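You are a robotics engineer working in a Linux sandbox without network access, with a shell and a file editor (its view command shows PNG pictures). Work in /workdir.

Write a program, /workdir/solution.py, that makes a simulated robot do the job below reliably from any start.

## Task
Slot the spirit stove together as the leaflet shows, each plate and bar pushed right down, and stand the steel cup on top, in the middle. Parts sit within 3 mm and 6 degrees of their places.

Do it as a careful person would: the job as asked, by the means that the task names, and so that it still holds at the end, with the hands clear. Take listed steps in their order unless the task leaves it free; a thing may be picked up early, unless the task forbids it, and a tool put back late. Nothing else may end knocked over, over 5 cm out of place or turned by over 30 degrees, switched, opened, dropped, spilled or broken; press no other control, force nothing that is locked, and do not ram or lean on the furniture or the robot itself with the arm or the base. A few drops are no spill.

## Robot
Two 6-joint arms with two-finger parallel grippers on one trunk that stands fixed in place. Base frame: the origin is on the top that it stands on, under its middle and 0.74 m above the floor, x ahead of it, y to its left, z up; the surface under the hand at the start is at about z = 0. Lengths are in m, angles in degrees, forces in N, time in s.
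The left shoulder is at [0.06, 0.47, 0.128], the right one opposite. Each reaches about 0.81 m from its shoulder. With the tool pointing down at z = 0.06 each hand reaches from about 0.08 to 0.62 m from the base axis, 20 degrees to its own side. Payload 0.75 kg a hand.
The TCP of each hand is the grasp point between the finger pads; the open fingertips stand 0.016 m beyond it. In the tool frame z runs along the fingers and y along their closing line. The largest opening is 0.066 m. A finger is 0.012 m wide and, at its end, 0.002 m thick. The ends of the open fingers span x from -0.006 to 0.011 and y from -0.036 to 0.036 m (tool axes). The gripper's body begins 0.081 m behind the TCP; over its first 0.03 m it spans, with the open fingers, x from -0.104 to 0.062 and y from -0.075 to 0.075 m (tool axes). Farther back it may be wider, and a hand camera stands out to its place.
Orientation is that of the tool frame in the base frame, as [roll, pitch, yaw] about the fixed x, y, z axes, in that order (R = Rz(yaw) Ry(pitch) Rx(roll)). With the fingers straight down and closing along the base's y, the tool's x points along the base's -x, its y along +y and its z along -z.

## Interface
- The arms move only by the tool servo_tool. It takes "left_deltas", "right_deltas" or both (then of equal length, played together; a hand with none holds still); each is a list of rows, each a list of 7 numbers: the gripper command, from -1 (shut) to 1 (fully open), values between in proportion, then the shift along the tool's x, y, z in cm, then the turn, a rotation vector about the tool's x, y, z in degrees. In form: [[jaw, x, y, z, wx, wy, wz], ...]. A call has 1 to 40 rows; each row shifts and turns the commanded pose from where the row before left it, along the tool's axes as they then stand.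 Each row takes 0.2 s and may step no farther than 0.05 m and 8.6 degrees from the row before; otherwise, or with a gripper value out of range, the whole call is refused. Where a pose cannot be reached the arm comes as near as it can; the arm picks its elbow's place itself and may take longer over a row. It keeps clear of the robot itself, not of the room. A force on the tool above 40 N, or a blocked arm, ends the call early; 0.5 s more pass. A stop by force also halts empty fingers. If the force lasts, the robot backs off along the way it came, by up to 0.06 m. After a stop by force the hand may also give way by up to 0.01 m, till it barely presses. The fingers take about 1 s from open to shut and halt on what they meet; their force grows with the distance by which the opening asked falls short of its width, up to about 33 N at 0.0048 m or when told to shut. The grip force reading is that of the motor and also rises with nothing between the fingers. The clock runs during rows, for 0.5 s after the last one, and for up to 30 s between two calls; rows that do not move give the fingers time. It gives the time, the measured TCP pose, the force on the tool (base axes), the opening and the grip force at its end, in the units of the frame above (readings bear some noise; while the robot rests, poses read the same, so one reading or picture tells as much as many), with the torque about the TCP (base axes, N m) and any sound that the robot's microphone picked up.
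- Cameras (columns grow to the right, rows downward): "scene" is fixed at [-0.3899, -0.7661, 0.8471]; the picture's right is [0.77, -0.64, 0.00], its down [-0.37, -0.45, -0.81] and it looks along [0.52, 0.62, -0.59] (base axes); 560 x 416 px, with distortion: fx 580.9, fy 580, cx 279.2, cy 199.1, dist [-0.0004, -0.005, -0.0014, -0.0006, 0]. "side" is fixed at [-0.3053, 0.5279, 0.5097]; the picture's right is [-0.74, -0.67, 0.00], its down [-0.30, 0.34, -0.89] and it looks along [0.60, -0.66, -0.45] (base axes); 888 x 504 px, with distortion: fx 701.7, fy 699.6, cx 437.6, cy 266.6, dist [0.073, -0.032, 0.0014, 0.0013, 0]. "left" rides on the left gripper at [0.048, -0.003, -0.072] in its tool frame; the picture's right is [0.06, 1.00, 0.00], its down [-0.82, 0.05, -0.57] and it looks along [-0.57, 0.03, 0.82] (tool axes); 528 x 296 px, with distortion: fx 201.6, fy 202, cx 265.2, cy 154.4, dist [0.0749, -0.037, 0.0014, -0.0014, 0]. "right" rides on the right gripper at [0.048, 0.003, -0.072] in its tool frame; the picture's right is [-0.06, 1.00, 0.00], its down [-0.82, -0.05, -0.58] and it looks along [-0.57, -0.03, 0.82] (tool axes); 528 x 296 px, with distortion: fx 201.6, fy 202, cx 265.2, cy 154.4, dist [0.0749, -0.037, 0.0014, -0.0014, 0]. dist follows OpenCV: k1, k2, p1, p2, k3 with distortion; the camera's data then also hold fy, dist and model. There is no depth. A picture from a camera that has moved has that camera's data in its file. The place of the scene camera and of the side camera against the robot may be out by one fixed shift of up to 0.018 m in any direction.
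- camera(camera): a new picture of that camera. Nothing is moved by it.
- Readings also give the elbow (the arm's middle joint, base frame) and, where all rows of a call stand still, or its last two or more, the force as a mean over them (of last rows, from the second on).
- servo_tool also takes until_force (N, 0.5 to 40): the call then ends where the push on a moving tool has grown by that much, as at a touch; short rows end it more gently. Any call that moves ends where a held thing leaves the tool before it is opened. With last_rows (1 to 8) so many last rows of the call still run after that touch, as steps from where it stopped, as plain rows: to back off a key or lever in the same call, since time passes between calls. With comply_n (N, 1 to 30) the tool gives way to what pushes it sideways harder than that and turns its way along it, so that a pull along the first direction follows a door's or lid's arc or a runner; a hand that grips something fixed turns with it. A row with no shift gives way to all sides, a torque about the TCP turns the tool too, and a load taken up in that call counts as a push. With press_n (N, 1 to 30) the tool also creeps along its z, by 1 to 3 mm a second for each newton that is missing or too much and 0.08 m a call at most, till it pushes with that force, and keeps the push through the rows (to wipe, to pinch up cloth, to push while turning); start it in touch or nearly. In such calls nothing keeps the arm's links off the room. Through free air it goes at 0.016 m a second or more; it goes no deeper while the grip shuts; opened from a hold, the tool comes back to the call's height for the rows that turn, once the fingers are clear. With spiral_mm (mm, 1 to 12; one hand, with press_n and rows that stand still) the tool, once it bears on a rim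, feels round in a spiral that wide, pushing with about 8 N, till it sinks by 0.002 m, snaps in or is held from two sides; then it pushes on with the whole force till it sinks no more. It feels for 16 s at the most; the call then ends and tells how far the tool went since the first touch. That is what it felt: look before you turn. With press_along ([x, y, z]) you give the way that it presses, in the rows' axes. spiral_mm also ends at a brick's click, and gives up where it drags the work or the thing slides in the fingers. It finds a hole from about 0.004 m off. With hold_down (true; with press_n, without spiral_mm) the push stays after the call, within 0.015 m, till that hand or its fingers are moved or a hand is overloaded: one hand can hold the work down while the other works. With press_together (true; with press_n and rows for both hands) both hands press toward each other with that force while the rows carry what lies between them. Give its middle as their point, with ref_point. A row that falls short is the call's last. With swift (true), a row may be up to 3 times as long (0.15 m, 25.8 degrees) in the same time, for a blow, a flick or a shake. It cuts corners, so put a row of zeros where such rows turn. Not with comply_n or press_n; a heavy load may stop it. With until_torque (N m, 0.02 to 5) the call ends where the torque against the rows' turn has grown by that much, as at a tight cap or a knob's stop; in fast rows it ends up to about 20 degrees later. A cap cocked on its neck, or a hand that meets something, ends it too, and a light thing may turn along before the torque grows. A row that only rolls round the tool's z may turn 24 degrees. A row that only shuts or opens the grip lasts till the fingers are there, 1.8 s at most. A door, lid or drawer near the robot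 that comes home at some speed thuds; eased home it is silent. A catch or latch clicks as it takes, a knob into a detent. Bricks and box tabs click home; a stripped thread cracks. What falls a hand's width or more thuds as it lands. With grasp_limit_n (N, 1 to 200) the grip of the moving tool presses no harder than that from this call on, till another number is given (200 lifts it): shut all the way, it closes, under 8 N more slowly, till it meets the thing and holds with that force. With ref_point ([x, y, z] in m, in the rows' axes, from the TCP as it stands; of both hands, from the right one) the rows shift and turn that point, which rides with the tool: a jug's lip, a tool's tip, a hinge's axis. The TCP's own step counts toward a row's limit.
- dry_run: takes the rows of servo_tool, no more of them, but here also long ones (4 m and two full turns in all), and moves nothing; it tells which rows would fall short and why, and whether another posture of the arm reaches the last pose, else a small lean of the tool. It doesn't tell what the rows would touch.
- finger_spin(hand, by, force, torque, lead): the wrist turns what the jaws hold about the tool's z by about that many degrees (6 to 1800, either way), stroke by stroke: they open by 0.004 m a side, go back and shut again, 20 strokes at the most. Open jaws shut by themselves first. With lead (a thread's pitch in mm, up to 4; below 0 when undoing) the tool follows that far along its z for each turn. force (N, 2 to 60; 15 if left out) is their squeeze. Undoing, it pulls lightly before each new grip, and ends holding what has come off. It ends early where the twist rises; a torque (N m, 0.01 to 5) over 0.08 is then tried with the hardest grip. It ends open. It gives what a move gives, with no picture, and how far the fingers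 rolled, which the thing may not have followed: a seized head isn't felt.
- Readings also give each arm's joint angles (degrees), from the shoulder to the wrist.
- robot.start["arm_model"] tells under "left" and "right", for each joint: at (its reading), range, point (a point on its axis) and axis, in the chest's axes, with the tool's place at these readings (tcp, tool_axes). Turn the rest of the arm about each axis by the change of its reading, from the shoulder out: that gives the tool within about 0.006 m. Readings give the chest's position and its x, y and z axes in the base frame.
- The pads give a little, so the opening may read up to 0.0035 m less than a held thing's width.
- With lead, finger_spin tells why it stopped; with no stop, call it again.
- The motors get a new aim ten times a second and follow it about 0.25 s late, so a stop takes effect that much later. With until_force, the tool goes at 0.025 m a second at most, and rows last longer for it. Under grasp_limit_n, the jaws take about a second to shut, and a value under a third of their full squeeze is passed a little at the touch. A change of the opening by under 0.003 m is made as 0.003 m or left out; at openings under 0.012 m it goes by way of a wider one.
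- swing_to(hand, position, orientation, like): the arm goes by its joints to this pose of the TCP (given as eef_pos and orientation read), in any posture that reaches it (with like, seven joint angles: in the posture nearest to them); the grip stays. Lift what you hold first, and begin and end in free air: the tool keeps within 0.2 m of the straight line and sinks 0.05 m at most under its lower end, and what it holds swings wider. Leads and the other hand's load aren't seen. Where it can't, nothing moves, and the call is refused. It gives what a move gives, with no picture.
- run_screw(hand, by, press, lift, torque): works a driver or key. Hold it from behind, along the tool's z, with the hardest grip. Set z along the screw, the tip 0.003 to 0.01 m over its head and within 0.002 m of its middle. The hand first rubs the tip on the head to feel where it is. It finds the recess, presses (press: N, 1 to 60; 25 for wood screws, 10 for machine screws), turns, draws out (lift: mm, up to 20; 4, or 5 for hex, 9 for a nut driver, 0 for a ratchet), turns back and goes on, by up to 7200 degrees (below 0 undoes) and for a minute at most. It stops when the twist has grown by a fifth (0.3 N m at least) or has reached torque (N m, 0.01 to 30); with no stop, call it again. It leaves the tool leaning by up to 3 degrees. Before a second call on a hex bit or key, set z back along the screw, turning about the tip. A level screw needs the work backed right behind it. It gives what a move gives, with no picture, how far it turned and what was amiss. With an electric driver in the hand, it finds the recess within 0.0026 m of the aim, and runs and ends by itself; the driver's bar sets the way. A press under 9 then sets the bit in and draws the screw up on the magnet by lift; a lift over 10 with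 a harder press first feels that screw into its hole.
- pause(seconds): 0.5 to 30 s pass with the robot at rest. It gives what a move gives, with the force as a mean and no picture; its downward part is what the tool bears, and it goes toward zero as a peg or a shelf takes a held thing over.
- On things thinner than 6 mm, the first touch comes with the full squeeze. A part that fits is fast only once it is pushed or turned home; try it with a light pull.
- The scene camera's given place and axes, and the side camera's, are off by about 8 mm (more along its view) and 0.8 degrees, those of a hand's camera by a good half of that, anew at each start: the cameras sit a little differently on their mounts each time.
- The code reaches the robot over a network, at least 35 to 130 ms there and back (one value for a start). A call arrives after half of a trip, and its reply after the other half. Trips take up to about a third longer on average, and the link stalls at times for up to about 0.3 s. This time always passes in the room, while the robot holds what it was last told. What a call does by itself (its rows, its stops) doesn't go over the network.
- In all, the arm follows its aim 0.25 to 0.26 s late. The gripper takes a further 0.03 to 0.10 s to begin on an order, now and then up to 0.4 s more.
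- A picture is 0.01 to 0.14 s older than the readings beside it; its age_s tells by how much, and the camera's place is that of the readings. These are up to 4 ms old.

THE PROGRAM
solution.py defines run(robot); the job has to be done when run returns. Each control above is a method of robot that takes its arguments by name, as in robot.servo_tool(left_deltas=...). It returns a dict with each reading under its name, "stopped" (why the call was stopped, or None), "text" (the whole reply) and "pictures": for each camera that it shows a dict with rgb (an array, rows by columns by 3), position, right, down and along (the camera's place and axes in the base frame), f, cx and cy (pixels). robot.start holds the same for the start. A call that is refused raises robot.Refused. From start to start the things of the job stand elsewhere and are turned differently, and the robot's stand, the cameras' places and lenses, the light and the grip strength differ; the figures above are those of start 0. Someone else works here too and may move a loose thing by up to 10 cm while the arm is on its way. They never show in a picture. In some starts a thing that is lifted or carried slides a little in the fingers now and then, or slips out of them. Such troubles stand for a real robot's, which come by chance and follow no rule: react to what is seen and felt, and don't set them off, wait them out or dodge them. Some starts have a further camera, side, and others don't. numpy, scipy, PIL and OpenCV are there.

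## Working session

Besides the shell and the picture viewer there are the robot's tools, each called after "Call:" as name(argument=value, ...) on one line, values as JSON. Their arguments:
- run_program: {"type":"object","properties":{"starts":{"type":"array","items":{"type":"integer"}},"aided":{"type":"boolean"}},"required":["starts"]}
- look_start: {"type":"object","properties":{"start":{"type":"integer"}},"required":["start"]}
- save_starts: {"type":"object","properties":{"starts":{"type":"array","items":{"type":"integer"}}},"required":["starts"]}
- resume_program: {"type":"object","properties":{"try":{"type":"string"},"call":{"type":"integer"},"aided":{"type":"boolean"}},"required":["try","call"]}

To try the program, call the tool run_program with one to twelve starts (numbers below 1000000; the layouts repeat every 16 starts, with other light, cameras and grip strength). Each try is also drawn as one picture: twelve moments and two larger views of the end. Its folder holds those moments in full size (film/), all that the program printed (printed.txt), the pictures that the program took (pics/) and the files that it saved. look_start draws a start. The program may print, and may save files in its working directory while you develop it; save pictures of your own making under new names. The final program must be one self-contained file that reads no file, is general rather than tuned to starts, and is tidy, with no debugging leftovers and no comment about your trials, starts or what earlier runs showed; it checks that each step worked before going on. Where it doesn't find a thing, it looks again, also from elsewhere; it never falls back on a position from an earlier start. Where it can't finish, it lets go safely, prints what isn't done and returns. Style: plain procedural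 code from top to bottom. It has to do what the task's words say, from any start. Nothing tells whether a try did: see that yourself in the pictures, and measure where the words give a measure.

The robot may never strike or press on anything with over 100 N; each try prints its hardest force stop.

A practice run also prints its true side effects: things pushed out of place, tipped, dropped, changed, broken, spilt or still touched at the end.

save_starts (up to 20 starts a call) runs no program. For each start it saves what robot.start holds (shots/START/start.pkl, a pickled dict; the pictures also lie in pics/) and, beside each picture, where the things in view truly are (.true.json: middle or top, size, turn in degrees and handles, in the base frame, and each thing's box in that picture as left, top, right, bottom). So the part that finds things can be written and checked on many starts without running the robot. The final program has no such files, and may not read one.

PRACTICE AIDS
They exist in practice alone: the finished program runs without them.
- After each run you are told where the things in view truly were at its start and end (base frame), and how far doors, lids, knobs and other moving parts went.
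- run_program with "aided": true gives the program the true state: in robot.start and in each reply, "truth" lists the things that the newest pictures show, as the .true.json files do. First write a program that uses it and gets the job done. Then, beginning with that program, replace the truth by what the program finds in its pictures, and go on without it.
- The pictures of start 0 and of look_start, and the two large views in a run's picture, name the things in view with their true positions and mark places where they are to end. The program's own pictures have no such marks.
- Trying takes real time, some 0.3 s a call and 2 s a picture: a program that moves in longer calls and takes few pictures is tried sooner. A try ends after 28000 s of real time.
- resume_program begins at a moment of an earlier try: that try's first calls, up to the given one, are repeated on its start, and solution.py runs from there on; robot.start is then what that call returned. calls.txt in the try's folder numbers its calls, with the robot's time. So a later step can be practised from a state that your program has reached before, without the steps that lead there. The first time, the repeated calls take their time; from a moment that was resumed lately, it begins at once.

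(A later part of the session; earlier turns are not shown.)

```bash
cd /workdir && cat src/b_belief.py src/d_motion.py
```

```text
# ---------------------------------------------------------------- arms and what is known of them

AXES = (2, 1, 1, 2, 1, 2)
LEAST = np.array([-150, -98, 24, -110, 14, -167]) * DEG
MOST = np.array([150, 65, 168, 110, 121, 167]) * DEG


def arm_frames(hand, q):
    """The frames of waist, shoulder, elbow, forearm, wrist and tool for the joint angles q."""
    arm = ARMS[hand]
    upper, fore, tool = arm['lengths']
    frames = [pose(*arm['shoulder'], yaw=q[0])]
    for link in (pose(pitch=q[1] + arm['lean']), pose(z=upper, pitch=q[2] - arm['lean']),
                 pose(z=fore, yaw=q[3]), pose(pitch=q[4]), pose(z=tool, yaw=q[5])):
        frames.append(frames[-1] @ link)
    return np.array(frames)


def arm_joints(hand, T):
    """Joint angles for a tool pose, elbow up; the arm comes out straight if it is too far."""
    arm = ARMS[hand]
    upper, fore, tool = arm['lengths']
    w = T[:3, 3] - tool * T[:3, 2] - arm['shoulder']
    bend = np.arccos(np.clip((w @ w - upper ** 2 - fore ** 2) / (2 * upper * fore), -1, 1))
    rise = np.arctan2(np.hypot(w[0], w[1]), w[2]) - np.arctan2(fore * np.sin(bend), upper + fore * np.cos(bend))
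    waist = np.arctan2(w[1], w[0])
    R = pose(yaw=waist, pitch=rise + bend)[:3, :3].T @ T[:3, :3]
    return np.array([waist, rise - arm['lean'], bend + arm['lean'], np.arctan2(R[1, 2], R[0, 2]),
                     np.arccos(np.clip(R[2, 2], -1, 1)), np.arctan2(R[2, 1], -R[2, 0])])


def joint_screws(hand, q):
    """The twist of each joint, and the torque (N m) that the arm's weight puts on it."""
    frames = arm_frames(hand, q)
    axes, at = frames[range(6), :3, AXES], frames[:, :3, 3]
    lumps = np.array([at[2], at[3], 0.55 * at[3] + 0.45 * at[5]])
    levers = np.array([(lumps[first:] - at[j]).sum(0) for j, first in enumerate((0, 0, 1, 2, 2, 2))])
    weight = 0.009 * (axes[:, 1] * levers[:, 0] - axes[:, 0] * levers[:, 1])
    return np.c_[axes, np.cross(at, axes)].T, weight


def joint_errors(hand, q):
    """How far the joints truly stand from their readings: a fixed offset and a sag."""
    error = ARMS[hand]['error']
    return error[:6] + error[6:] * joint_screws(hand, q)[1]


def readings_for(hand, T):
    """The joint readings at which the gripper truly has the pose T."""
    q = arm_joints(hand, T @ inv(THINGS[hand + ' gripper']['pose']))
    return q - joint_errors(hand, q)


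def located(name, joints=None):
    """A thing's pose, and how it changes with the filter's numbers. Things ride on one another."""
    if name is None:
        return np.eye(4), np.zeros((6, len(STATE['cov'])))
    if name in HANDS:
        q = (joints or STATE['joints'])[name]
        screws, weight = joint_screws(name, q)
        change = located(None)[1]
        change[:, ARMS[name]['slot']] = np.c_[screws, screws * weight]
        return arm_frames(name, q + joint_errors(name, q))[-1], change
    thing = THINGS[name]
    T, change = located(thing['on'], joints)
    T = T @ thing['pose']
    change[:, thing['slot']] = adjoint(T)
    return T, change


def where(name, joints=None):
    return located(name, joints)[0]


def carried_by(name):
    return [other for other, thing in THINGS.items() if thing['on'] == name and thing['shape']]


def known(name):
    """Whether the thing, or what it rides on, has been found."""
    return name is None or name in HANDS or (THINGS[name]['pose'] is not None and known(THINGS[name]['on']))


def assign(name, on, T, cov):
    """Notes that a thing has the pose T on another, and forgets what was known of it before."""
    thing = THINGS[name]
    thing.update(on=on, pose=T)
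    STATE['cov'][thing['slot']] = STATE['cov'][:, thing['slot']] = 0
    loosen(name, cov)


def loosen(name, cov):
    slot = THINGS[name]['slot']
    STATE['cov'][slot, slot] += cov


def learn(change, pull, info):
    """Kalman update with a measurement of a twist, given in information form."""
    cov = STATE['cov']
    gain = cov @ change.T @ inv(np.eye(6) + info @ change @ cov @ change.T)
    cov = cov - gain @ info @ change @ cov
    STATE['cov'] = (cov + cov.T) / 2
    shift_belief(gain @ pull)


def shift_belief(step):
    for arm in ARMS.values():
        arm['error'] = arm['error'] + step[arm['slot']]
    for thing in THINGS.values():
        if thing['pose'] is not None:
            thing['pose'] = thing['pose'] @ displaced(step[thing['slot']])


def age_belief(joints):
    """What the arm model leaves unexplained at a gripper fades as the posture changes."""
    for hand, arm in ARMS.items():
        gripper = THINGS[hand + ' gripper']
        keep = 0.95 * np.exp(-norm(joints[hand] - arm['seen at']) / (40 * DEG))
        arm['seen at'] = joints[hand]
        gripper['pose'] = displaced(twist_of(gripper['pose']) * keep)
        STATE['cov'][gripper['slot']] *= keep
        STATE['cov'][:, gripper['slot']] *= keep
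        loosen(hand + ' gripper', spread(0.2, 0.45) * (1 - keep ** 2))


def read_pose(reply, hand):
    T = pose(*np.array(reply[hand + '_eef_pos']) * 1000)
    T[:3, :3] = Rotation.from_euler('xyz', reply[hand + '_orientation'], degrees=True).as_matrix()
    return T


def note(reply):
    """Keeps the readings of a reply."""
    STATE['joints'] = {hand: arm_joints(hand, read_pose(reply, hand)) for hand in HANDS}
    for hand, arm in ARMS.items():
        arm.update(width=reply[hand + '_width'] * 1000, push=reply[hand + '_force'][2])
    return reply


def set_up(robot):
    start = robot.start
    shapes = make_shapes()
    names = list(shapes) + [hand + part for hand in HANDS for part in (' gripper', ' camera')]
    STATE.update(robot=robot, cov=np.zeros((24 + 6 * len(names),) * 2))
    for i, name in enumerate(names):
        THINGS[name] = dict(shape=shapes.get(name), on=None, pose=None, slot=slice(24 + 6 * i, 30 + 6 * i))
    for i, hand in enumerate(HANDS):
        model = start['arm_model'][hand]
        chain = np.array([model['point'][1], model['point'][3], model['point'][5], model['tcp']]) * 1000
        links = np.diff(chain, axis=0)
        outward = np.cross(model['axis'][1], (0, 0, 1))
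        slot = slice(12 * i, 12 * i + 12)
        ARMS[hand] = dict(shoulder=chain[0] + np.array(start['chest position']) * 1000, lengths=norm(links, axis=1),
                          lean=np.arctan2(links[0] @ outward, links[0, 2]) - model['at'][1] * DEG, slot=slot,
                          error=np.zeros(12), way=np.zeros(6), opening=66)
        ARMS[hand]['seen at'] = np.zeros(6)
        STATE['cov'][slot, slot] = np.diag((np.array([1, 1, 1, 2.2, 2.2, 2.2, 0, 0.2, 0.3, 1.5, 1.5, 0]) * DEG) ** 2)
        picture = start['pictures'][hand]
        u, _, v = np.linalg.svd(np.c_[picture['right'], picture['down'], picture['along']])
        camera = pose(*np.array(picture['position']) * 1000)
        camera[:3, :3] = u @ v
        assign(hand + ' gripper', hand, np.eye(4), spread(0.2, 0.45))
        assign(hand + ' camera', hand + ' gripper', inv(read_pose(start, hand)) @ camera, spread(0.45, np.array([3, 3, 6])))
    for rack, parts in (('first rack', ('long bar', 'first side plate', 'vent plate')),
                        ('second rack', ('short bar', 'door plate', 'second side plate'))):
        for part, y in zip(parts, (-50, 0, 50)):
            assign(part, rack, pose(0, y, 12), spread(np.array([0.4, 0.1, 0.15]), np.array([0.7, 0.2, 0.1])))
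    note(start)


# ---------------------------------------------------------------- keeping clear

def hand_balls(opening):
    """Balls (x, y, z, radius) that fill a gripper, in the tool frame; the fingers' come first."""
    balls = [(x, s * (opening / 2 + y), z, r) for s in (-1, 1)
             for x, y, z, r in ((4, 1, 11, 5), (3, 4, 0, 9), (2, 9, -18, 15), (0, 15, -42, 22), (0, 15, -66, 25))]
    balls += [(x, y, -102, 25) for x in (-82, -40, 0, 40) for y in (-53, -18, 18, 53)]
    balls += [(x, y, -135, 32) for x in (-76, -25, 25) for y in (-30, 30)]
    return np.array(balls + [(48, 0, -78, 16), (0, 0, -170, 42), (0, 0, -205, 42)], float)


def arm_balls(hand, q, opening, load=None):
    """Balls that fill the gripper, its load (name and pose in the gripper) and the arm's links."""
    frames = arm_frames(hand, q + ARMS[hand]['error'][:6])
    balls = hand_balls(opening)
    if load:
        x, y, z = THINGS[load[0]]['shape']['size']
        points = moved(load[1], grid(np.linspace(-x, x, 7), (-y, y), (0, z / 2, z)))
        balls = np.r_[balls, np.c_[points, np.zeros(len(points))]]
    balls[:, :3] = moved(frames[5], balls[:, :3])
    links = np.r_[np.linspace(frames[3, :3, 3], frames[2, :3, 3], 7), np.linspace(frames[2, :3, 3], frames[1, :3, 3], 5)]
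    return np.r_[balls, np.c_[links, np.full(len(links), 42)]]


def load_of(hand):
    return next(((name, THINGS[name]['pose']) for name in carried_by(hand + ' gripper')), None)


def surroundings(ignore=()):
    """Boxes to keep clear of: the things, the table, the robot's post, and the room behind and beside the job."""
    boxes = [(pose(z=-100), (2000, 2000, 100)), (pose(x=-50), (100, 50, 130)), (pose(x=-125), (150, 30, 800))]
    places = []
    for name, thing in THINGS.items():
        if thing['shape'] and known(name) and not str(thing['on']).endswith('gripper'):
            T, (x, y, z) = where(name), thing['shape']['size']
            places.append(T[:2, 3])
            if name not in ignore:
                boxes.append((T @ pose(z=z / 2), (x, y, z / 2)))
    if known('cup') and THINGS['cup']['on'] is None and 'cup' not in ignore:
        boxes.append((pose(*where('cup')[:2, 3], 40, STATE['handle'].argmax() * 3 * DEG) @ pose(x=46), (14, 4, 25)))
    if places:
        STATE['extent'] = np.maximum(STATE['extent'], np.max([(x, y, -y) for x, y in places], axis=0))
    far, left, right = STATE['extent']
    boxes.append((pose(far + 25, pitch=20 * DEG) @ pose(x=100), (100, 2000, 290)))
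    boxes += [(pose(400, y), (200, 150, 170)) for y in (left + 280, -right - 280)]
    return np.array([inv(T) for T, _ in boxes]), np.array([half for _, half in boxes], float)


def gap_to_boxes(balls, boxes):
    back, half = boxes
    local = balls[:, :3] @ back[:, :3, :3].transpose(0, 2, 1) + back[:, None, :3, 3]
    return (norm(np.maximum(np.abs(local) - half[:, None], 0), axis=2) - balls[:, 3]).min()


def gap_between(balls, others):
    return (norm(balls[:, None, :3] - others[:, :3], axis=2) - balls[:, 3:] - others[:, 3]).min()


def present_balls(hand):
    return arm_balls(hand, STATE['joints'][hand], ARMS[hand]['width'], load_of(hand))


def in_range(q):
    return bool(np.all(q > LEAST) and np.all(q < MOST))


# ---------------------------------------------------------------- moving

PLAY = np.array([0.06, 0.55, 0.25, 0.12, 0.15, 0.08]) * DEG
PARKED = {hand: np.array([s * -10, -32, 108, 0, 95, 0]) * DEG for hand, s in (('left', 1), ('right', -1))}


class Setback(Exception):
    """A step did not work out and has to be planned anew."""


def play_rows(hand, rows, **options):
    """Sends rows to one hand. A call that ends early is a setback."""
    for i in range(0, len(rows), 40):
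        part = [[ARMS[hand]['opening'] / 33 - 1] + [float(v) for v in row] for row in rows[i:i + 40]]
        reply = note(STATE['robot'].servo_tool(**{hand + '_deltas': part}, **options))
        if reply['stopped']:
            ARMS[hand]['way'] = np.zeros(6)
            raise Setback(f"the {hand} arm stopped early ({reply['stopped']})")


def follow(hand, path, take_up=True):
    """Leads the arm from where it is through these joint readings. A joint that turns round
    first gets the extra that its friction swallows."""
    arm, q = ARMS[hand], STATE['joints'][hand]
    T = arm_frames(hand, q + PLAY * arm['way'])[-1]
    turned_at, rows = q, []
    for q in path:
        decided = take_up & (np.abs(q - turned_at) > 0.6 * PLAY)
        arm['way'] = np.where(decided, np.sign(q - turned_at), arm['way'])
        turned_at = np.where(decided, q, turned_at)
        step = twist_of(inv(T) @ arm_frames(hand, q + PLAY * arm['way'])[-1])
        count = int(max(norm(step[:3]) / (8.3 * DEG), norm(step[3:]) / 45)) + 1
        for k in range(count):
            shift = displaced(step * k / count)[:3, :3].T @ step[3:]
            rows.append(np.r_[shift / 10, step[:3] / DEG] / count)
        T = T @ displaced(step)
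    play_rows(hand, rows)


def steer(hand, goal, pace=12, take_up=True):
    """Moves the gripper straight to a true pose, by so many mm a row."""
    start = where(hand + ' gripper')
    step = twist_of(inv(start) @ goal)
    count = int(norm(step[3:]) / pace) + 1
    path = [readings_for(hand, start @ displaced(step * (k + 1) / count)) for k in range(count)]
    if not all(np.all(q > LEAST - 6 * DEG) and np.all(q < MOST + 4 * DEG) for q in path):
        raise Setback(f'the {hand} arm does not reach')
    follow(hand, path, take_up)


def set_jaws(hand, opening):
    ARMS[hand]['opening'] = opening
    play_rows(hand, [np.zeros(6)])


def raised(T, height):
    return pose(z=height) @ T


def lifted_posture(hand, q, angle):
    """The posture with the upper arm swung back by an angle and the tool turned as before."""
    T = arm_frames(hand, q)[-1]
    wrist = arm_frames(hand, q - np.eye(6)[1] * angle)[3, :3, 3]
    T[:3, 3] = wrist + T[:3, 2] * ARMS[hand]['lengths'][2]
    return np.clip(arm_joints(hand, T), LEAST, MOST)


def route(hand, goal):
    """A smooth way through the air to these joint readings, or None if there is none."""
    start = STATE['joints'][hand]
    boxes, other = surroundings(), present_balls(OTHER[hand])
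    opening, load = max(ARMS[hand]['opening'], ARMS[hand]['width']), load_of(hand)

    def gap(q):
        balls = arm_balls(hand, q, opening, load)
        return min(gap_to_boxes(balls, boxes), gap_between(balls, other) - 10)

    ends = gap(start), gap(goal)
    for first, last, *via in ((0, 0), (0, 8), (8, 8), (0, 16), (16, 16), (26, 26), (16, 16, PARKED[hand])):
        stops = [start, lifted_posture(hand, start, first * DEG), *via, lifted_posture(hand, goal, last * DEG), goal]
        fine = np.concatenate([np.linspace(a, b, 30) for a, b in zip(stops, stops[1:])])
        tools = np.array([arm_frames(hand, q)[-1] for q in fine])
        shifts = norm(np.diff(tools[:, :3, 3], axis=0), axis=1)
        turns = norm(np.diff(tools[:, :3, :3], axis=0), axis=(1, 2)) / np.sqrt(2)
        rows = np.r_[0, np.cumsum(np.maximum(shifts / 36, turns / (7.8 * DEG)) + 1e-6)]
        count = int(rows[-1]) + 3
        ease = np.cumsum(np.minimum(np.minimum(np.arange(count) + 1, count - np.arange(count)), 3))
        path = np.array([np.interp(ease / ease[-1] * rows[-1], rows, joint) for joint in fine.T]).T
        at = np.array([arm_frames(hand, q)[-1, :3, 3] for q in path])
        needed = np.minimum(22, np.minimum(ends[0] + 0.2 * norm(at - tools[0, :3, 3], axis=1),
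                                           ends[1] + 0.2 * norm(at - tools[-1, :3, 3], axis=1)) - 3)
        if all(gap(q) >= need for q, need in zip(path, needed)):
            return path
    return None


def travel(hand, goal):
    """Goes through the air to these joint readings; the other arm makes room if it must."""
    path = route(hand, goal)
    if path is None or gap_between(arm_balls(hand, goal, 66, load_of(hand)), present_balls(OTHER[hand])) < 15:
        away = route(OTHER[hand], PARKED[OTHER[hand]])
        if away is not None:
            follow(OTHER[hand], away)
        path = route(hand, goal)
    if path is None:
        raise Setback(f'no free way for the {hand} arm')
    follow(hand, path)


def park(hand):
    if np.abs(STATE['joints'][hand] - PARKED[hand]).max() > 5 * DEG:
        travel(hand, PARKED[hand])


def look(hand):
    """Lets the arms come to rest and takes a picture with this hand's camera."""
    robot = STATE['robot']
    note(robot.pause(seconds=0.5))
    shot = make_shot(hand, robot.camera(camera=hand)['pictures'][hand])
    age_belief(shot['joints'])
    return shot


def camera_pose(hand, target, azimuth, steepness, distance):
    """The gripper pose that puts the target in the free part of its camera's picture."""
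    ray = pose(yaw=azimuth, pitch=steepness)[:3, 0]
    T = pose(*(target - distance * ray), azimuth, steepness + 110 * DEG)
    return T @ pose(*-THINGS[hand + ' camera']['pose'][:3, 3])


def strain(q):
    """The cost of a posture: a straight arm and joints near their ends position badly."""
    _, _, elbow, forearm, wrist, roll = np.abs(q) / DEG
    return (max(50 - elbow, 0) / 12 + max(30 - wrist, 0) / 12 + max(wrist - 108, 0) / 10
            + max(forearm - 50, 0) / 50 + max(roll - 145, 0) / 15 + roll / 400)


def go_and_watch(hand, target, along=None, steepness=35, shun=()):
    """Brings the camera to where it sees the target well: aslant to the direction along,
    and from another side than the azimuths in shun. Gives the azimuth."""
    boxes, other, views = surroundings(), present_balls(OTHER[hand]), []
    for azimuth, steep, distance in grid(np.arange(0, 360, 12) * DEG, (25, 35, 45, 55, 70), (190, 230, 280, 340)):
        q = readings_for(hand, camera_pose(hand, target, azimuth, steep * DEG, distance))
        if in_range(q):
            slant = 0 if along is None else np.arcsin(abs(np.sin(azimuth - along))) / DEG - 42
            views.append((distance / 90 + abs(steep - steepness) / 25 + (slant / 28) ** 2 + strain(q)
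                          + norm(q - STATE['joints'][hand]) / 4 + sum(3 * (np.cos(azimuth - a) > 0.88) for a in shun), azimuth, q))
    for _, azimuth, q in sorted(views, key=lambda view: view[0]):
        balls = arm_balls(hand, q, 66)
        if gap_to_boxes(balls, boxes) > 25 and gap_between(balls, other) > 45 and route(hand, q) is not None:
            ARMS[hand]['opening'] = 66
            travel(hand, q)
            return azimuth
    raise Setback(f'the {hand} camera finds no place to look from')
```

```bash
cd /workdir && cat src/c_vision.py
```

```text
# ---------------------------------------------------------------- measuring in pictures

ON_TABLE = spread(np.array([0.08, 0.08, 40]), np.array([80, 80, 0.15]))
PUSHED = spread(np.array([0, 0, 2]), np.array([3.5, 3.5, 0]))
SHIFTED = spread(2, 2.5)
ENOUGH = 0.42


def project(shot, points):
    """Pixels of points given in the camera's frame."""
    z = np.maximum(points[..., 2], 1)
    x, y = points[..., 0] / z, points[..., 1] / z
    r = np.minimum(x * x + y * y, 2.6)
    k = shot['dist']
    scale = 1 + k[0] * r + k[1] * r * r
    return np.stack([shot['f'] * (x * scale + 2 * k[2] * x * y + k[3] * (r + 2 * x * x)) + shot['cx'],
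                     shot['fy'] * (y * scale + k[2] * (r + 2 * y * y) + 2 * k[3] * x * y) + shot['cy']], -1)


def pick(image, pixels, border=cv2.BORDER_CONSTANT, blend=cv2.INTER_LINEAR):
    return cv2.remap(image, pixels.astype(np.float32), None, blend, borderMode=border)


def edge_samples(shot, shape, T, solids, gap):
    """Points every few pixels along the edges in view. T and the solids' poses are in the camera's frame."""
    eye = inv(T)[:3, 3]
    edges = [shape['edges']]
    for _, radius, foot, top in shape['tubes'][:2]:
        for s in (-1, 1):
            a = np.arctan2(eye[1], eye[0]) + s * np.arccos(radius / max(np.hypot(eye[0], eye[1]), radius))
            edges.append([[(radius * np.cos(a), radius * np.sin(a), z) for z in (foot, top)]])
    edges = moved(T, np.concatenate(edges))
    run = edges[:, 1] - edges[:, 0]
    count = np.clip(np.round(norm(run, axis=1) * shot['f'] / norm(edges.mean(1), axis=1) / gap), 1, 80).astype(int)
    k = np.repeat(np.arange(len(edges)), count)
    step = run[k] / count[k, None]
    points = edges[k, 0] + step * (np.arange(len(k)) - np.repeat(np.cumsum(count) - count, count) + 0.5)[:, None]
    pixels = project(shot, points)
    along = project(shot, points + step / 2) - project(shot, points - step / 2)
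    length = norm(along, axis=1)
    seen = (points[:, 2] > 15) & (length > 0.3) & (pick(shot['free'], pixels[None])[0] > 0.99)
    for solid, at in solids:
        back = inv(at)
        seen[seen] = ~hidden(solid, moved(back, points[seen]), back[:3, 3])
    points, length = points[seen], length[seen]
    normal = along[seen, ::-1] * (1, -1) / length[:, None]
    inward = np.full(len(points), np.nan)
    if shape['grey']:
        aside = np.c_[normal * points[:, 2:] / shot['f'], np.zeros(len(points))]
        before, after = (hidden(shape['grey'], moved(inv(T), 3 * (points + s * aside)), eye) for s in (-1, 1))
        inward = after.astype(float) - before
    return points, pixels[seen], normal, length, inward


def picture_edges(shot, pixels, normal, inward, reach):
    """Places and strengths of the picture's edges along each sample's normal, every half pixel.
    On the pan's outline they count only where wood gives way to grey, which shadows do not."""
    d = np.arange(-reach - 1.5, reach + 1.6, 0.5)
    line = pixels[:, None] + d[None, :, None] * normal[:, None]
    aside = normal[:, None, ::-1] * (1, -1)
    colour = sum(pick(shot['image'], line + s * aside, cv2.BORDER_REPLICATE, cv2.INTER_CUBIC) for s in (-1, 0, 1)) / 3
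    colour = np.maximum(colour, 0)
    slope = norm(colour[:, 2:] - colour[:, :-2], axis=2)
    a, b, c = slope[:, 1:-3], slope[:, 2:-2], slope[:, 3:-1]
    peak = (b > a) & (b >= c)
    place = d[3:-3] + 0.25 * (a - c) / np.minimum(a - 2 * b + c, -1e-6) * peak
    strength = peak * b * b / (b * b + 0.64 * (colour[:, 3:-3].mean(2) + 4))
    grey = np.log((colour[..., 2] + 10) / (colour[..., 0] + 10)) / 0.4
    jump = grey[:, 6:] - grey[:, :-6]
    outline, inner = np.abs(inward) == 1, inward == 0
    strength[outline] *= 0.1 + 1.4 * np.clip(jump[outline] * inward[outline, None], 0, 1)
    strength[inner] *= 0.15 + 0.85 * np.exp(-(jump[inner] / 0.7) ** 2)
    return place, strength


def nearest_edges(place, strength, reach, blur):
    """For every offset of each sample: the place and weight of the picture edge that it would take."""
    d = np.arange(-reach, reach + 0.1, 0.5)
    taken, weight = place.copy(), np.zeros_like(strength)
    most = min(int(6 * blur), len(d) - 1)
    for k in range(-most, most + 1):
        source, target = slice(max(k, 0), len(d) + min(k, 0)), slice(max(-k, 0), len(d) + min(-k, 0))
        offer = strength[:, source] * np.exp(-0.5 * ((place[:, source] - d[target]) / blur) ** 2)
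        taken[:, target] = np.where(offer > weight[:, target], place[:, source], taken[:, target])
        weight[:, target] = np.maximum(offer, weight[:, target])
    weight[:, [0, -1]] = 0
    return taken, weight


def fit_edges(shot, members, T0, cov, solids=()):
    """Fits a rigid group of shapes to the picture from many starts round the pose T0.
    Gives the twist from T0, its information, the share of edge found and the length in view."""
    rng = np.random.default_rng(0)
    size, axes = np.linalg.eigh(cov)
    root = axes * np.sqrt(np.maximum(size, 1e-12))
    x = np.zeros(6)
    for stage in range(3):
        T = T0 @ displaced(root @ x)
        placed = [(shape, T @ local) for shape, local in members]
        samples = [edge_samples(shot, shape, at, placed + list(solids), 4 if stage < 2 else 3) for shape, at in placed]
        points, pixels, normal, length, inward = (np.concatenate(column) for column in zip(*samples))
        if length.sum() < 40:
            return dict(twist=np.zeros(6), info=np.zeros((6, 6)), share=0, length=0)
        push = np.stack([((project(shot, points + e) - pixels) * normal).sum(1) * 20 for e in np.eye(3) / 20], 1)
        by_twist = np.c_[np.cross(points, push), push] @ adjoint(T)
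        slope = by_twist @ root
        doubt = np.median(norm(slope, axis=1))
        if stage == 0:
            starts = np.r_[[x], rng.normal(size=(300, 6)) * 1.2]
            reach, blurs = int(np.clip(3 * doubt + 3, 6, 40)), [b for b in (6, 3.5) if b < doubt] + [2, 1.2, 0.8]
        elif stage == 1:
            near = inv(np.eye(6) + slope.T @ slope / len(slope) * 6 / min(doubt, 3) ** 2)
            starts, reach, blurs = np.r_[[x], rng.multivariate_normal(x, near, 120)], 8, [1.2, 0.8]
        else:
            starts, reach, blurs = x[None], 3, [0.8, 0.7]
        place, strength = picture_edges(shot, pixels, normal, inward, reach)
        each = np.arange(len(slope))
        squares = (slope[:, :, None] * slope[:, None]).reshape(-1, 36)
        for blur in blurs:
            taken, weight = nearest_edges(place, strength * length[:, None] / 12, reach, blur)
            for _ in range(3):
                k = np.clip((((starts - x) @ slope.T + reach) * 2 + 0.5).astype(int), 0, 4 * reach)
                w = weight[each, k] / (0.6 * blur) ** 2
                pull = (w * (taken[each, k] + slope @ x)) @ slope
                starts = np.linalg.solve((w @ squares).reshape(-1, 6, 6) + np.eye(6), pull[..., None])[..., 0]
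            order = np.argsort(0.5 * (starts ** 2).sum(1) - w.sum(1) * blur ** 2)
            starts, w = starts[order[:max(len(starts) // 2, 1)]], w[order[0]]
        x = starts[0]
    return dict(twist=root @ x, info=(by_twist * w[:, None]).T @ by_twist, length=length.sum(),
                share=w.sum() * 0.42 ** 2 * 12 / length.sum())


def free_view(shot):
    """1 where the picture is not taken up by the hand's own fingers."""
    rows, columns = shot['rgb'].shape[:2]
    free = np.zeros((rows, columns), np.uint8)
    free[3:-3, 3:-3] = 1
    if shot['widths']:
        tips = project(shot, moved(inv(THINGS[shot['hand'] + ' camera']['pose']), finger_edges(shot['widths'][shot['hand']])))
        for (back, corner), _, (heel, pad) in tips.reshape(2, 3, 2, 2):
            knee = corner + 2.2 * (back - corner)
            out = np.array([np.sign(back[0] - corner[0]) * columns, 0])
            foot = heel + 5 * (pad - heel)
            cv2.fillPoly(free, [np.array([heel, corner, knee, knee + out, foot + out, foot]).round().astype(np.int32)], 0)
        free = cv2.erode(free, np.ones((7, 7)))
    return free.astype(np.float32)


def find_fingers(shot):
    """The fingertips tell how the camera truly sits on the gripper."""
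    camera = THINGS[shot['hand'] + ' camera']
    change = located(None)[1]
    change[:, camera['slot']] = -adjoint(camera['pose'])
    cov = change @ STATE['cov'] @ change.T + spread(0.1, 0.5)
    fingers = make_shape((0, 0, 0), finger_edges(shot['widths'][shot['hand']]))
    fit = fit_edges(dict(shot, free=free_view(dict(shot, widths=None))), [(fingers, np.eye(4))], inv(camera['pose']), cov)
    if fit['share'] > 0.65:
        learn(change, (fit['info'] + inv(cov)) @ fit['twist'] / 2, fit['info'] / 2)
    return fit['share'] > 0.65


def make_shot(hand, picture):
    shot = dict(picture, hand=hand, joints=STATE['joints'], widths={h: ARMS[h]['width'] for h in HANDS},
                image=cv2.GaussianBlur(picture['rgb'].astype(np.float32), (0, 0), 0.5))
    shot['free'] = free_view(shot)
    return shot


def expected(shot, name):
    """Where a thing should be in the camera's frame, and how that changes with the filter's numbers."""
    camera, camera_change = located(shot['hand'] + ' camera', shot['joints'])
    T, change = located(name, shot['joints'])
    return inv(camera) @ T, adjoint(inv(T)) @ (change - camera_change)


def fit_thing(shot, name, slack, trust=0):
    """Fits a thing, with all that rides on it, allowing it that much slack from where it should be."""
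    other, joints = OTHER[shot['hand']], shot['joints']
    back = inv(where(shot['hand'] + ' camera', joints))
    T, change = expected(shot, name)
    cov = change @ STATE['cov'] @ change.T
    search = inv(cov + slack) + trust
    group = [name] + carried_by(name)
    members = [(THINGS[n]['shape'], inv(T) @ back @ where(n, joints)) for n in group]
    solids = [(THINGS[n]['shape'], back @ where(n, joints)) for n in THINGS
              if THINGS[n]['shape'] and n not in group and known(n)]
    solids.append((hand_shape(shot['widths'][other]), back @ where(other + ' gripper', joints)))
    fit = fit_edges(shot, members, T, inv(search), solids)
    unmoved = inv(inv(cov) + fit['info']) @ (fit['info'] + search) @ fit['twist']
    surprise = (unmoved - fit['twist']) @ fit['info'] @ (unmoved - fit['twist']) + unmoved @ inv(cov) @ unmoved
    return dict(fit, shot=shot, name=name, seen=T @ displaced(fit['twist']), slope=search @ fit['twist'], surprise=surprise)


def absorb(fit, weight=1):
    T, change = expected(fit['shot'], fit['name'])
    learn(change, weight * (fit['info'] @ twist_of(inv(T) @ fit['seen']) + fit['slope']), weight * fit['info'])


def measure(shot, name, slack):
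    """Measures a thing where it should be. False if the picture does not show it there."""
    fit = fit_thing(shot, name, slack)
    if fit['share'] < ENOUGH:
        return False
    if fit['surprise'] > 30:
        loosen(name, slack + np.outer(fit['twist'], fit['twist']) * (np.outer(np.diag(slack), np.diag(slack)) > 0))
    absorb(fit)
    return True


# ---------------------------------------------------------------- finding things by colour

CELL = 3
TABLE_X, TABLE_Y = np.arange(-60, 720, CELL), np.arange(-600, 760, CELL)


def table_view(shot, image, z):
    """An image laid out on the level plane at height z."""
    camera = where(shot['hand'] + ' camera', shot['joints'])
    points = moved(inv(camera), np.stack(np.meshgrid(TABLE_X, TABLE_Y, [z], indexing='ij'), -1)[:, :, 0])
    return pick(image, np.where(points[..., 2:] > 15, project(shot, points), -9))


def colour_maps(shot):
    """How much each pixel has of the things' colours, judged against the wood of the table."""
    light = np.log(cv2.GaussianBlur(shot['image'], (0, 0), 0.5) + 6)
    wood = table_view(shot, shot['free'], 0) > 0.99
    wood &= (TABLE_X[:, None] > 60) & (TABLE_X[:, None] < 500)
    light = light - np.median(table_view(shot, light, 0)[wood], axis=0)
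    blue, green = light[..., 2] - light[..., 0], light[..., 1] - light[..., 0]
    maps = dict(grey=blue / 0.45, dark=np.minimum(blue / 0.35, -light.mean(2) / 0.35), red=(-green - 0.15) / 0.3,
                green=np.minimum((green - 0.08) / 0.12, (green - 0.5 * blue - 0.08) / 0.15),
                gold=np.minimum((-blue - 0.25) / 0.3, (green + 0.35) / 0.15))
    return {colour: (np.clip(value, 0, 1) * shot['free']).astype(np.float32) for colour, value in maps.items()}


def likely_places(shot, name):
    """The best few (score, pose) for a thing on the table, going by its colour marks."""
    maps = colour_maps(shot)
    marks = list(THINGS[name]['shape']['marks'])
    for part in carried_by(name):
        marks += [(colour, weight, moved(THINGS[part]['pose'], points)) for colour, weight, points in THINGS[part]['shape']['marks']]
    layers = {key: table_view(shot, maps[key[0]], key[1])
              for key in {(colour, round(p[2])) for colour, _, points in marks for p in points}}
    rim = 42
    rows, columns = len(TABLE_X) - 2 * rim, len(TABLE_Y) - 2 * rim
    best, best_yaw = np.full((rows, columns), -9.0), np.zeros((rows, columns))
    for yaw in [0] if THINGS[name]['shape']['turns'] > 2 else np.arange(0, 360, 6) * DEG:
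        score = np.zeros((rows, columns), np.float32)
        for colour, weight, points in marks:
            for x, y, z in moved(pose(yaw=yaw), points):
                i, j = rim + round(x / CELL), rim + round(y / CELL)
                score += layers[colour, round(z)][i:i + rows, j:j + columns] * np.float32(weight / len(points))
        best_yaw[score > best] = yaw
        best = np.maximum(best, score)
    best /= sum(weight for _, weight, _ in marks if weight > 0) or 1
    places = []
    for _ in range(3):
        i, j = np.unravel_index(best.argmax(), best.shape)
        places.append((best[i, j], pose(TABLE_X[rim + i], TABLE_Y[rim + j], 0, best_yaw[i, j])))
        best[max(i - 8, 0):i + 9, max(j - 8, 0):j + 9] = -9
    return places


def detect(shots, name):
    """Looks for a thing all over the table in these pictures, and notes its place if it is there."""
    thing, before = THINGS[name], dict(THINGS[name])
    others = [where(n)[:2, 3] for n in carried_by(None) if n != name and known(n)]
    places = [(score, T, shot) for shot in shots for score, T in likely_places(shot, name)
              if score > 0.2 and all(norm(T[:2, 3] - other) > 45 for other in others)]
    cov, found = STATE['cov'].copy(), []
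    for score, T, shot in sorted(places, key=lambda place: -place[0])[:4]:
        assign(name, None, T, ON_TABLE)
        ray = (inv(T) @ where(shot['hand'] + ' camera', shot['joints']))[:3, 3]
        trust = np.diag([0, 0, (4 * DEG) ** -2, 0, 0, 0])
        trust[3:, 3:] = (np.eye(3) - np.outer(ray, ray) / (ray @ ray)) / 4 ** 2
        fit = fit_thing(shot, name, 0, trust)
        if fit['share'] > ENOUGH:
            found.append((score * fit['share'], T, fit))
    if not found:
        thing.update(before)
        STATE['cov'] = cov
        return False
    _, T, fit = max(found, key=lambda entry: entry[0])
    assign(name, None, T, ON_TABLE)
    age_belief(fit['shot']['joints'])
    absorb(fit)
    return True


def find_handle(shot):
    """Adds up, for every direction from the cup's middle, how much it looks like the top of the handle."""
    grey = colour_maps(shot)['grey']
    camera = inv(where(shot['hand'] + ' camera', shot['joints']))
    middle = where('cup')[:2, 3]
    for i in range(len(STATE['handle'])):
        at = camera @ pose(*middle, yaw=i * 3 * DEG)
        left, bar, right = (pick(grey, project(shot, moved(at, grid(range(37, 53, 3), y, 62)))[None]) for y in (-7, 0, 7))
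        STATE['handle'][i] += np.mean(np.maximum(bar - np.maximum(left, right), 0))
```

```bash
cd /workdir && cat src/e_plan.py src/f_job.py
```

```text
# ---------------------------------------------------------------- planning grips

PINCH = np.array([4, 0, 15.5])
ENTRY = {'burner': 7, 'flame ring': 8, 'first side plate': 16, 'second side plate': 16, 'vent plate': 76,
         'door plate': 76, 'long bar': 14, 'short bar': 26, 'cup': 0}
RESTS_ON = {'flame ring': ('burner',)}


def is_round(name):
    return THINGS[name]['shape']['turns'] > 2


def opening_for(name):
    return 66 if name in ('burner', 'flame ring') else 26


def alike(name, T):
    """All poses in which the thing looks as it does in T."""
    turns = THINGS[name]['shape']['turns']
    return [T @ pose(yaw=2 * np.pi * k / turns) for k in range(turns)]


def grips(name):
    """(cost, gripper pose in the thing's frame) for the ways to hold it."""
    half, _, height = THINGS[name]['shape']['size']
    if name == 'cup':
        spots = [(0, y, 50) for y in (-31.2, 31.2)]
    elif is_round(name):
        spots = [(0, 0, 16 if name == 'burner' else 5)]
    elif height > 30:
        spots = [(s * x, 0, 57) for x in (0, 20, 35, 52) if x < half - 20 for s in (-1, 1)[:1 + (x > 0)]]
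    else:
        spots = [(s * x, 0, 12.5) for x in (19, 30, 40) for s in (-1, 1)]
    tilts = (0, 15, 28, 40) if is_round(name) else (0, -12, 12, -22, 22, -32, 32)
    return [(abs(x) / 50 + (tilt / 25) ** 2,
             pose(x, y, z + abs(tilt) / 15, pitch=(180 - tilt) * DEG) @ pose(*-PINCH)) for x, y, z in spots for tilt in tilts]


def effort(hand, name, T, rise, boxes):
    """The cost of having the gripper at T and that much above it; infinite if it cannot be."""
    low, high = (arm_joints(hand, at) - ARMS[hand]['error'][:6] for at in (T, raised(T, rise)))
    if not (in_range(low) and in_range(high)) or np.abs(high - low).max() > 60 * DEG:
        return np.inf
    if gap_to_boxes(arm_balls(hand, low, opening_for(name)), boxes) < 1:
        return np.inf
    return max(strain(low), strain(high))


def best_pose(hand, name, poses, grip, rise, boxes):
    """(cost, pose) for the one of a thing's like poses that suits the grip best."""
    return min(((effort(hand, name, T @ grip, rise, boxes), T) for T in poses), key=lambda entry: entry[0])


def pick_up_poses(name, grip):
    poses = alike(name, where(name))
    if name == 'cup':
        handle = pose(yaw=STATE['handle'].argmax() * 3 * DEG)[:3, 0]
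        poses = [T for T in poses if (T[:3, :3] @ moved(grip, PINCH)) @ handle < 18]
    return poses


def room_for_two(giving, taking):
    """Whether two grippers in these poses keep apart."""
    a, b = hand_balls(10), hand_balls(26)
    a[:, :3], b[:, :3] = moved(giving, a[:, :3]), moved(taking, b[:, :3])
    return gap_between(a, b) > 14


def plan(name, seat):
    """The cheapest way to bring a thing to its seat: who takes it, how, and who sets it down."""
    boxes = surroundings((name,) + RESTS_ON.get(name, ()))
    takes, sets = [], []
    for hand in HANDS:
        for number, (cost, grip) in enumerate(grips(name)):
            take, start = best_pose(hand, name, pick_up_poses(name, grip), grip, 50, boxes)
            put, _ = best_pose(hand, name, alike(name, seat), grip, ENTRY[name] + 35, boxes)
            takes += [(cost / 2 + take, hand, number, grip, start)] * int(take < np.inf)
            sets += [(cost / 2 + put, hand, number, grip)] * int(put < np.inf)
    ways = []
    for take, taker, number, grip, start in takes:
        for put, setter, next_number, next_grip in sets:
            way = dict(taker=taker, grip=grip, start=start, setter=setter)
            if (taker, number) == (setter, next_number):
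                ways.append(dict(way, cost=take + put))
            elif taker != setter:
                ways.append(dict(way, cost=take + put + 4, next_grip=next_grip if is_round(name) else pose(yaw=np.pi) @ next_grip))
    for way in sorted(ways, key=lambda way: way['cost']):
        if 'next_grip' not in way or is_round(name) or room_for_two(way['grip'], way['next_grip']):
            return way
    return dict(cost=np.inf)


def meeting_place(giver, name, next_grip):
    """Joint readings for the giver at which the other hand can take the plate from it."""
    taker, held, boxes, options = OTHER[giver], THINGS[name]['pose'], surroundings(), []
    for x, y, z in grid((240, 300, 360), (-80, 0, 80), (170, 220)):
        for yaw in np.arange(0, 360, 15) * DEG:
            T = pose(x, y, z - THINGS[name]['shape']['size'][2], yaw)
            give = readings_for(giver, T @ inv(held))
            take, wait = (readings_for(taker, T @ next_grip @ pose(z=-back)) for back in (0, 70))
            if all(in_range(q) for q in (give, take, wait)) and np.abs(take - wait).max() < 60 * DEG:
                options.append((strain(give) + strain(take) + strain(wait) + norm(give - STATE['joints'][giver]) / 5, give, take))
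    for _, give, take in sorted(options, key=lambda option: option[0]):
        a, b = arm_balls(giver, give, 10, (name, held)), arm_balls(taker, take, 26)
        if min(gap_to_boxes(a, boxes), gap_to_boxes(b, boxes)) > 25 and gap_between(arm_balls(giver, give, 10), b) > 8:
            return give
    raise Setback(f'the hands find no place to pass the {name}')


def free_spot(hand, name, grip):
    """A clear place on the table for the thing, as near to both arms as can be."""
    boxes, spots = surroundings((name,)), []
    for x, y, _ in grid(range(140, 440, 20), range(-300, 301, 20), 0):
        if gap_to_boxes(np.array([[x, y, 0, 32]]), (boxes[0][1:], boxes[1][1:])) > 28:
            spots.append((max(norm(arm['shoulder'][:2] - (x, y)) for arm in ARMS.values()), pose(x, y)))
    for _, spot in sorted(spots, key=lambda entry: entry[0]):
        if best_pose(hand, name, alike(name, spot), grip, 50, boxes)[0] < np.inf:
            return spot
    raise Setback(f'no room to put the {name} down')


# ---------------------------------------------------------------- looking round

LOOSE = ('pan', 'first rack', 'second rack', 'burner', 'flame ring', 'cup')
IN_HAND = spread(np.array([1.2, 1, 0.3]), np.array([0.7, 0.5, 0.7]))
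SLIPPED = spread(np.array([1.5, 3, 1]), np.array([3, 1, 3]))


def overview(sideways):
    """Photographs the table from above with the hands that are free."""
    shots = []
    for hand, y in (('left', sideways), ('right', 80 - sideways)):
        if load_of(hand):
            continue
        park(OTHER[hand])
        ARMS[hand]['opening'] = 66
        for x, tilt in ((170, -6), (270, 0), (340, 6)):
            travel(hand, readings_for(hand, pose(x, y, 300, pitch=(180 - tilt) * DEG)))
            shots.append(look(hand))
    return shots


def find(names):
    """Looks for these things, if need be from several places. Gives the pictures."""
    shots = []
    for sideways in (230, 330, 130):
        shots += overview(sideways)
        names = [name for name in names if not detect(shots, name)]
        if not names:
            return shots
    raise Setback('cannot find the ' + ', '.join(names))


def settle(shots, cov, mounts):
    """Goes over the pictures afresh, from the first uncertainty, so that early guesses leave no trace."""
    fits = []
    for shot in shots:
        age_belief(shot['joints'])
        fits.append([fit_thing(shot, name, spread(0.7, 2.5)) for name in LOOSE])
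    for _ in range(2):
        errors = np.concatenate([ARMS[hand]['error'] for hand in HANDS])
        STATE['cov'] = cov.copy()
        for hand in HANDS:
            THINGS[hand + ' camera']['pose'] = mounts[hand]
        for name in LOOSE:
            T = where(name)
            assign(name, None, pose(*T[:2, 3], yaw=np.arctan2(T[1, 0], T[0, 0])), ON_TABLE)
        for shot, some in zip(shots, fits):
            age_belief(shot['joints'])
            for fit in some:
                if fit['share'] > ENOUGH:
                    absorb(fit, min(fit['share'] / 0.65, 1) ** 4 / (1 + (fit['surprise'] / 25) ** 2))
        shift_belief(-STATE['cov'][:, :24] @ np.linalg.pinv(cov[:24, :24]) @ errors)


def survey():
    """Finds the things, and learns the arms' errors from pictures of them from several sides."""
    cov, mounts = STATE['cov'].copy(), {hand: THINGS[hand + ' camera']['pose'] for hand in HANDS}
    shots = find(LOOSE)
    for hand, rack in (('right', 'second rack'), ('left', 'first rack')):
        park(OTHER[hand])
        sides = []
        for name, steepness in (('pan', 55), ('pan', 35), (rack, 60), ('cup', 70))[:3 + (hand == 'right')]:
            sides.append(go_and_watch(hand, middle_of(name), None, steepness, sides))
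            shots.append(look(hand))
            find_fingers(shots[-1])
            check_place(shots[-1], name)
    for _ in range(2):
        settle(shots, cov, mounts)
    for shot in shots:
        find_handle(shot)


def check_place(shot, name):
    """Measures a thing that stands on the table. If it is gone, looks for it and gives False."""
    if measure(shot, name, PUSHED) or measure(shot, name, PUSHED * 6):
        return True
    if not detect([shot], name):
        find([name])
    return False


# ---------------------------------------------------------------- taking and passing

def offset(name, goal):
    """How far the thing's corners are from a pose: the most sideways, and the least and most in height."""
    x, y, z = THINGS[name]['shape']['size'] * (0.7, 0.7, 1) if is_round(name) else THINGS[name]['shape']['size']
    corners = grid((-x, x), (-y, y), (0, z))
    miss = moved(where(name), corners) - moved(goal, corners)
    return norm(miss[:, :2], axis=1).max(), miss[:, 2].min(), miss[:, 2].max()


def close_in(hand, goal, way_in, distances):
    """Brings the open gripper to a pose along a direction, stopping at these distances to correct."""
    free = None
    for distance in distances:
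        steer(hand, pose(*-way_in * distance) @ goal, 8)
        free = ARMS[hand]['push'] if free is None else free
        if ARMS[hand]['push'] > max(free, 5) + 14:
            raise Setback(f'the {hand} fingers met something')
    for _ in range(3):
        miss = twist_of(inv(goal) @ where(hand + ' gripper'))
        if norm(miss[3:5]) < 0.8 and abs(miss[5]) < 1.2 and norm(miss[:3]) < 0.6 * DEG:
            break
        steer(hand, goal)


def holds(hand, name):
    thickness = {'burner': 56, 'flame ring': 51, 'cup': 2.5}.get(name, 3)
    return max(thickness - 4, 0.6) < ARMS[hand]['width'] < thickness + 2.5


def grasp(hand, name):
    """Shuts the jaws on a thing, which they bring into their middle plane."""
    set_jaws(hand, 0)
    if not holds(hand, name):
        width = ARMS[hand]['width']
        set_jaws(hand, opening_for(name))
        raise Setback(f'the jaws shut to {width:.0f} mm on the {name}')
    held = inv(where(hand + ' gripper')) @ where(name)
    if name != 'cup':
        held = pose(y=-moved(held, moved(inv(held), PINCH) * (1, 0, 1))[1]) @ held
    assign(name, hand + ' gripper', held, IN_HAND * (4 if is_round(name) else 1))


def take(name, way):
    """Lifts a thing from the table or its rack. False if it is no longer where the plan has it."""
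    hand, grip = way['taker'], way['grip']
    base = THINGS[name]['on'] or name
    turn = pose(yaw=twist_of(inv(where(name)) @ way['start'])[2])
    if not is_round(name):
        turn = np.round(turn)
    THINGS[name]['pose'] = THINGS[name]['pose'] @ turn
    ARMS[hand]['opening'] = 66
    planned = where(name)
    travel(hand, readings_for(hand, raised(planned @ grip, 50) @ pose(z=-25)))
    shot = look(hand)
    if not check_place(shot, base) or norm(where(name)[:3, 3] - planned[:3, 3]) > 20:
        return False
    if name == 'cup':
        find_handle(shot)
    ARMS[hand]['opening'] = opening_for(name)
    above = THINGS[name]['shape']['size'][2] - moved(grip, PINCH)[2]
    steer(hand, raised(where(name) @ grip, above + 22))
    if not measure(look(hand), base, PUSHED):
        return False
    close_in(hand, where(name) @ grip, np.array([0, 0, -1]), (above + 12, above + 4, above / 2, 0))
    grasp(hand, name)
    start = where(hand + ' gripper')
    for height in (5, 14, 55):
        steer(hand, raised(start, height), 8)
    if base != name:
        loosen(base, PUSHED)
    return True


def middle_of(name):
    return moved(where(name), THINGS[name]['shape']['size'] * (0, 0, 0.5))


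def direction_of(name):
    T = where(name)
    return None if is_round(name) else np.arctan2(T[1, 0], T[0, 0])


def pass_over(name, way):
    """The other hand takes the plate in mid-air."""
    giver, taker, grip = way['taker'], way['setter'], way['next_grip']
    travel(giver, meeting_place(giver, name, grip))
    go_and_watch(taker, middle_of(name), direction_of(name))
    if not measure(look(taker), name, SLIPPED):
        raise Setback(f'the {name} is not seen in the {giver} hand')
    ARMS[taker]['opening'] = opening_for(name)
    travel(taker, readings_for(taker, where(name) @ grip @ pose(z=-70)))
    goal = where(name) @ grip
    close_in(taker, goal, goal[:3, 2], (45, 28, 12, 0))
    grasp(taker, name)
    set_jaws(giver, opening_for(name))
    start = where(giver + ' gripper')
    for back in (12, 30, 70):
        steer(giver, start @ pose(z=-back))


# ---------------------------------------------------------------- setting down

def gripper_for(name, T):
    return T @ inv(THINGS[name]['pose'])


def lower_until_pressed(hand, name, seat, force):
    """Lowers the held thing toward its seat until it bears with this force. Gives its height above the seat."""
    arm, pushes, ahead = ARMS[hand], [ARMS[hand]['push']], 0
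    while ahead < 13 and arm['push'] < np.median(pushes[-4:]) + force:
        height = where(name)[2, 3] - seat[2, 3]
        step = 9 if ahead < 1.5 and any(low + 10 < height < low + 34 for low in (0, 40)) and ENTRY[name] > 70 else 3.5
        if ahead < 1.5:
            pushes.append(arm['push'])
        steer(hand, gripper_for(name, raised(seat, height - step)), 5, take_up=ahead < 1.5)
        ahead = max(0, ahead + step - (height - (where(name)[2, 3] - seat[2, 3])) - 0.3)
    height = where(name)[2, 3] - seat[2, 3]
    steer(hand, raised(where(hand + ' gripper'), max(ahead - 1, 0)), take_up=False)
    return height


def watch(observer, name, base):
    """Measures the held thing and what it goes onto in one picture."""
    shot = look(observer)
    if base and not check_place(shot, base):
        return False
    return measure(shot, name, SLIPPED) or measure(shot, name, SLIPPED * 5)


def set_down(hand, name, base, place):
    """Puts the held thing into its place on the base (None: the table), pushes it home and lets go."""
    observer = OTHER[hand]
    entry = ENTRY[name] if base == 'pan' else 9 if base else 0
    ignore = (name,) + RESTS_ON.get(name, ())
    cost, seat = best_pose(hand, name, alike(name, where(base) @ place), inv(THINGS[name]['pose']), entry + 35, surroundings(ignore))
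    if cost == np.inf:
        raise Setback(f'the {hand} hand cannot set the {name} down')
    place = inv(where(base)) @ seat
    travel(hand, readings_for(hand, gripper_for(name, raised(seat, entry + 40))))
    steer(hand, gripper_for(name, raised(seat, entry + 24)))
    go_and_watch(observer, (middle_of(name) + seat[:3, 3]) / 2, direction_of(name))
    for attempt in range(4):
        for height in (14, 8, 5, 4, 3.5):
            if height != 8 and not watch(observer, name, base):
                raise Setback(f'the {name} is not seen over its place')
            seat = where(base) @ place
            if height < 5 and offset(name, seat)[0] < 0.9:
                break
            steer(hand, gripper_for(name, raised(seat, entry + height)))
        height = lower_until_pressed(hand, name, seat, 8 if is_round(name) else 15)
        watch(observer, name, base)
        aside, lowest, highest = offset(name, where(base) @ place)
        if lowest < 1.5 and aside < 2.8:
            break
        for height in (6, entry + 24):
            steer(hand, gripper_for(name, raised(where(base) @ place, max(lowest + 6, height))))
    else:
        raise Setback(f'the {name} does not go in')
    set_jaws(hand, opening_for(name))
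    assign(name, base, place, spread(0.8, 0.5))
    start = where(hand + ' gripper')
    for height in (6, 18, 60):
        steer(hand, raised(start, height), 10)
    shot = look(observer)
    if base:
        measure(shot, base, PUSHED)
    measure(shot, name, SHIFTED)
    THINGS[name]['seat'] = place


# ---------------------------------------------------------------- the job

def choose_seats(names, places):
    """Shares two like places on the pan between two plates, as suits the arms."""
    def cost(order):
        return sum(min(plan(name, where('pan') @ place)['cost'], 99) for name, place in zip(names, order))
    return dict(zip(names, min(places, places[::-1], key=cost)))


def fit_part(name, place):
    for _ in range(6):
        way = plan(name, where('pan') @ place)
        if way['cost'] == np.inf:
            raise Setback(f'no arm reaches the {name} and its place')
        if not take(name, way):
            continue
        if 'next_grip' in way and is_round(name):
            set_down(way['taker'], name, None, free_spot(way['taker'], name, inv(THINGS[name]['pose'])))
            continue
        if 'next_grip' in way:
            pass_over(name, way)
        set_down(way['setter'], name, 'pan', place)
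        return
    raise Setback(f'the {name} could not be brought to its place')


def run(robot):
    set_up(robot)
    STATE.update(handle=np.zeros(120), extent=np.array([445, 330, 300]))
    for hand in HANDS:
        find_fingers(make_shot(hand, robot.start['pictures'][hand]))
    survey()
    fit_part('burner', pose(z=6))
    fit_part('flame ring', pose(z=36))
    for names, places in ((('first side plate', 'second side plate'), [pose(0, y, 6) for y in (-60, 60)]),
                          (('vent plate', 'door plate'), [pose(x, 0, 6, 90 * DEG) for x in (-50, 50)])):
        for name, place in choose_seats(names, places).items():
            fit_part(name, place)
    fit_part('long bar', pose(z=68, yaw=90 * DEG))
    fit_part('short bar', pose(z=68))
    fit_part('cup', pose(z=94))
    for hand in HANDS:
        park(hand)
```

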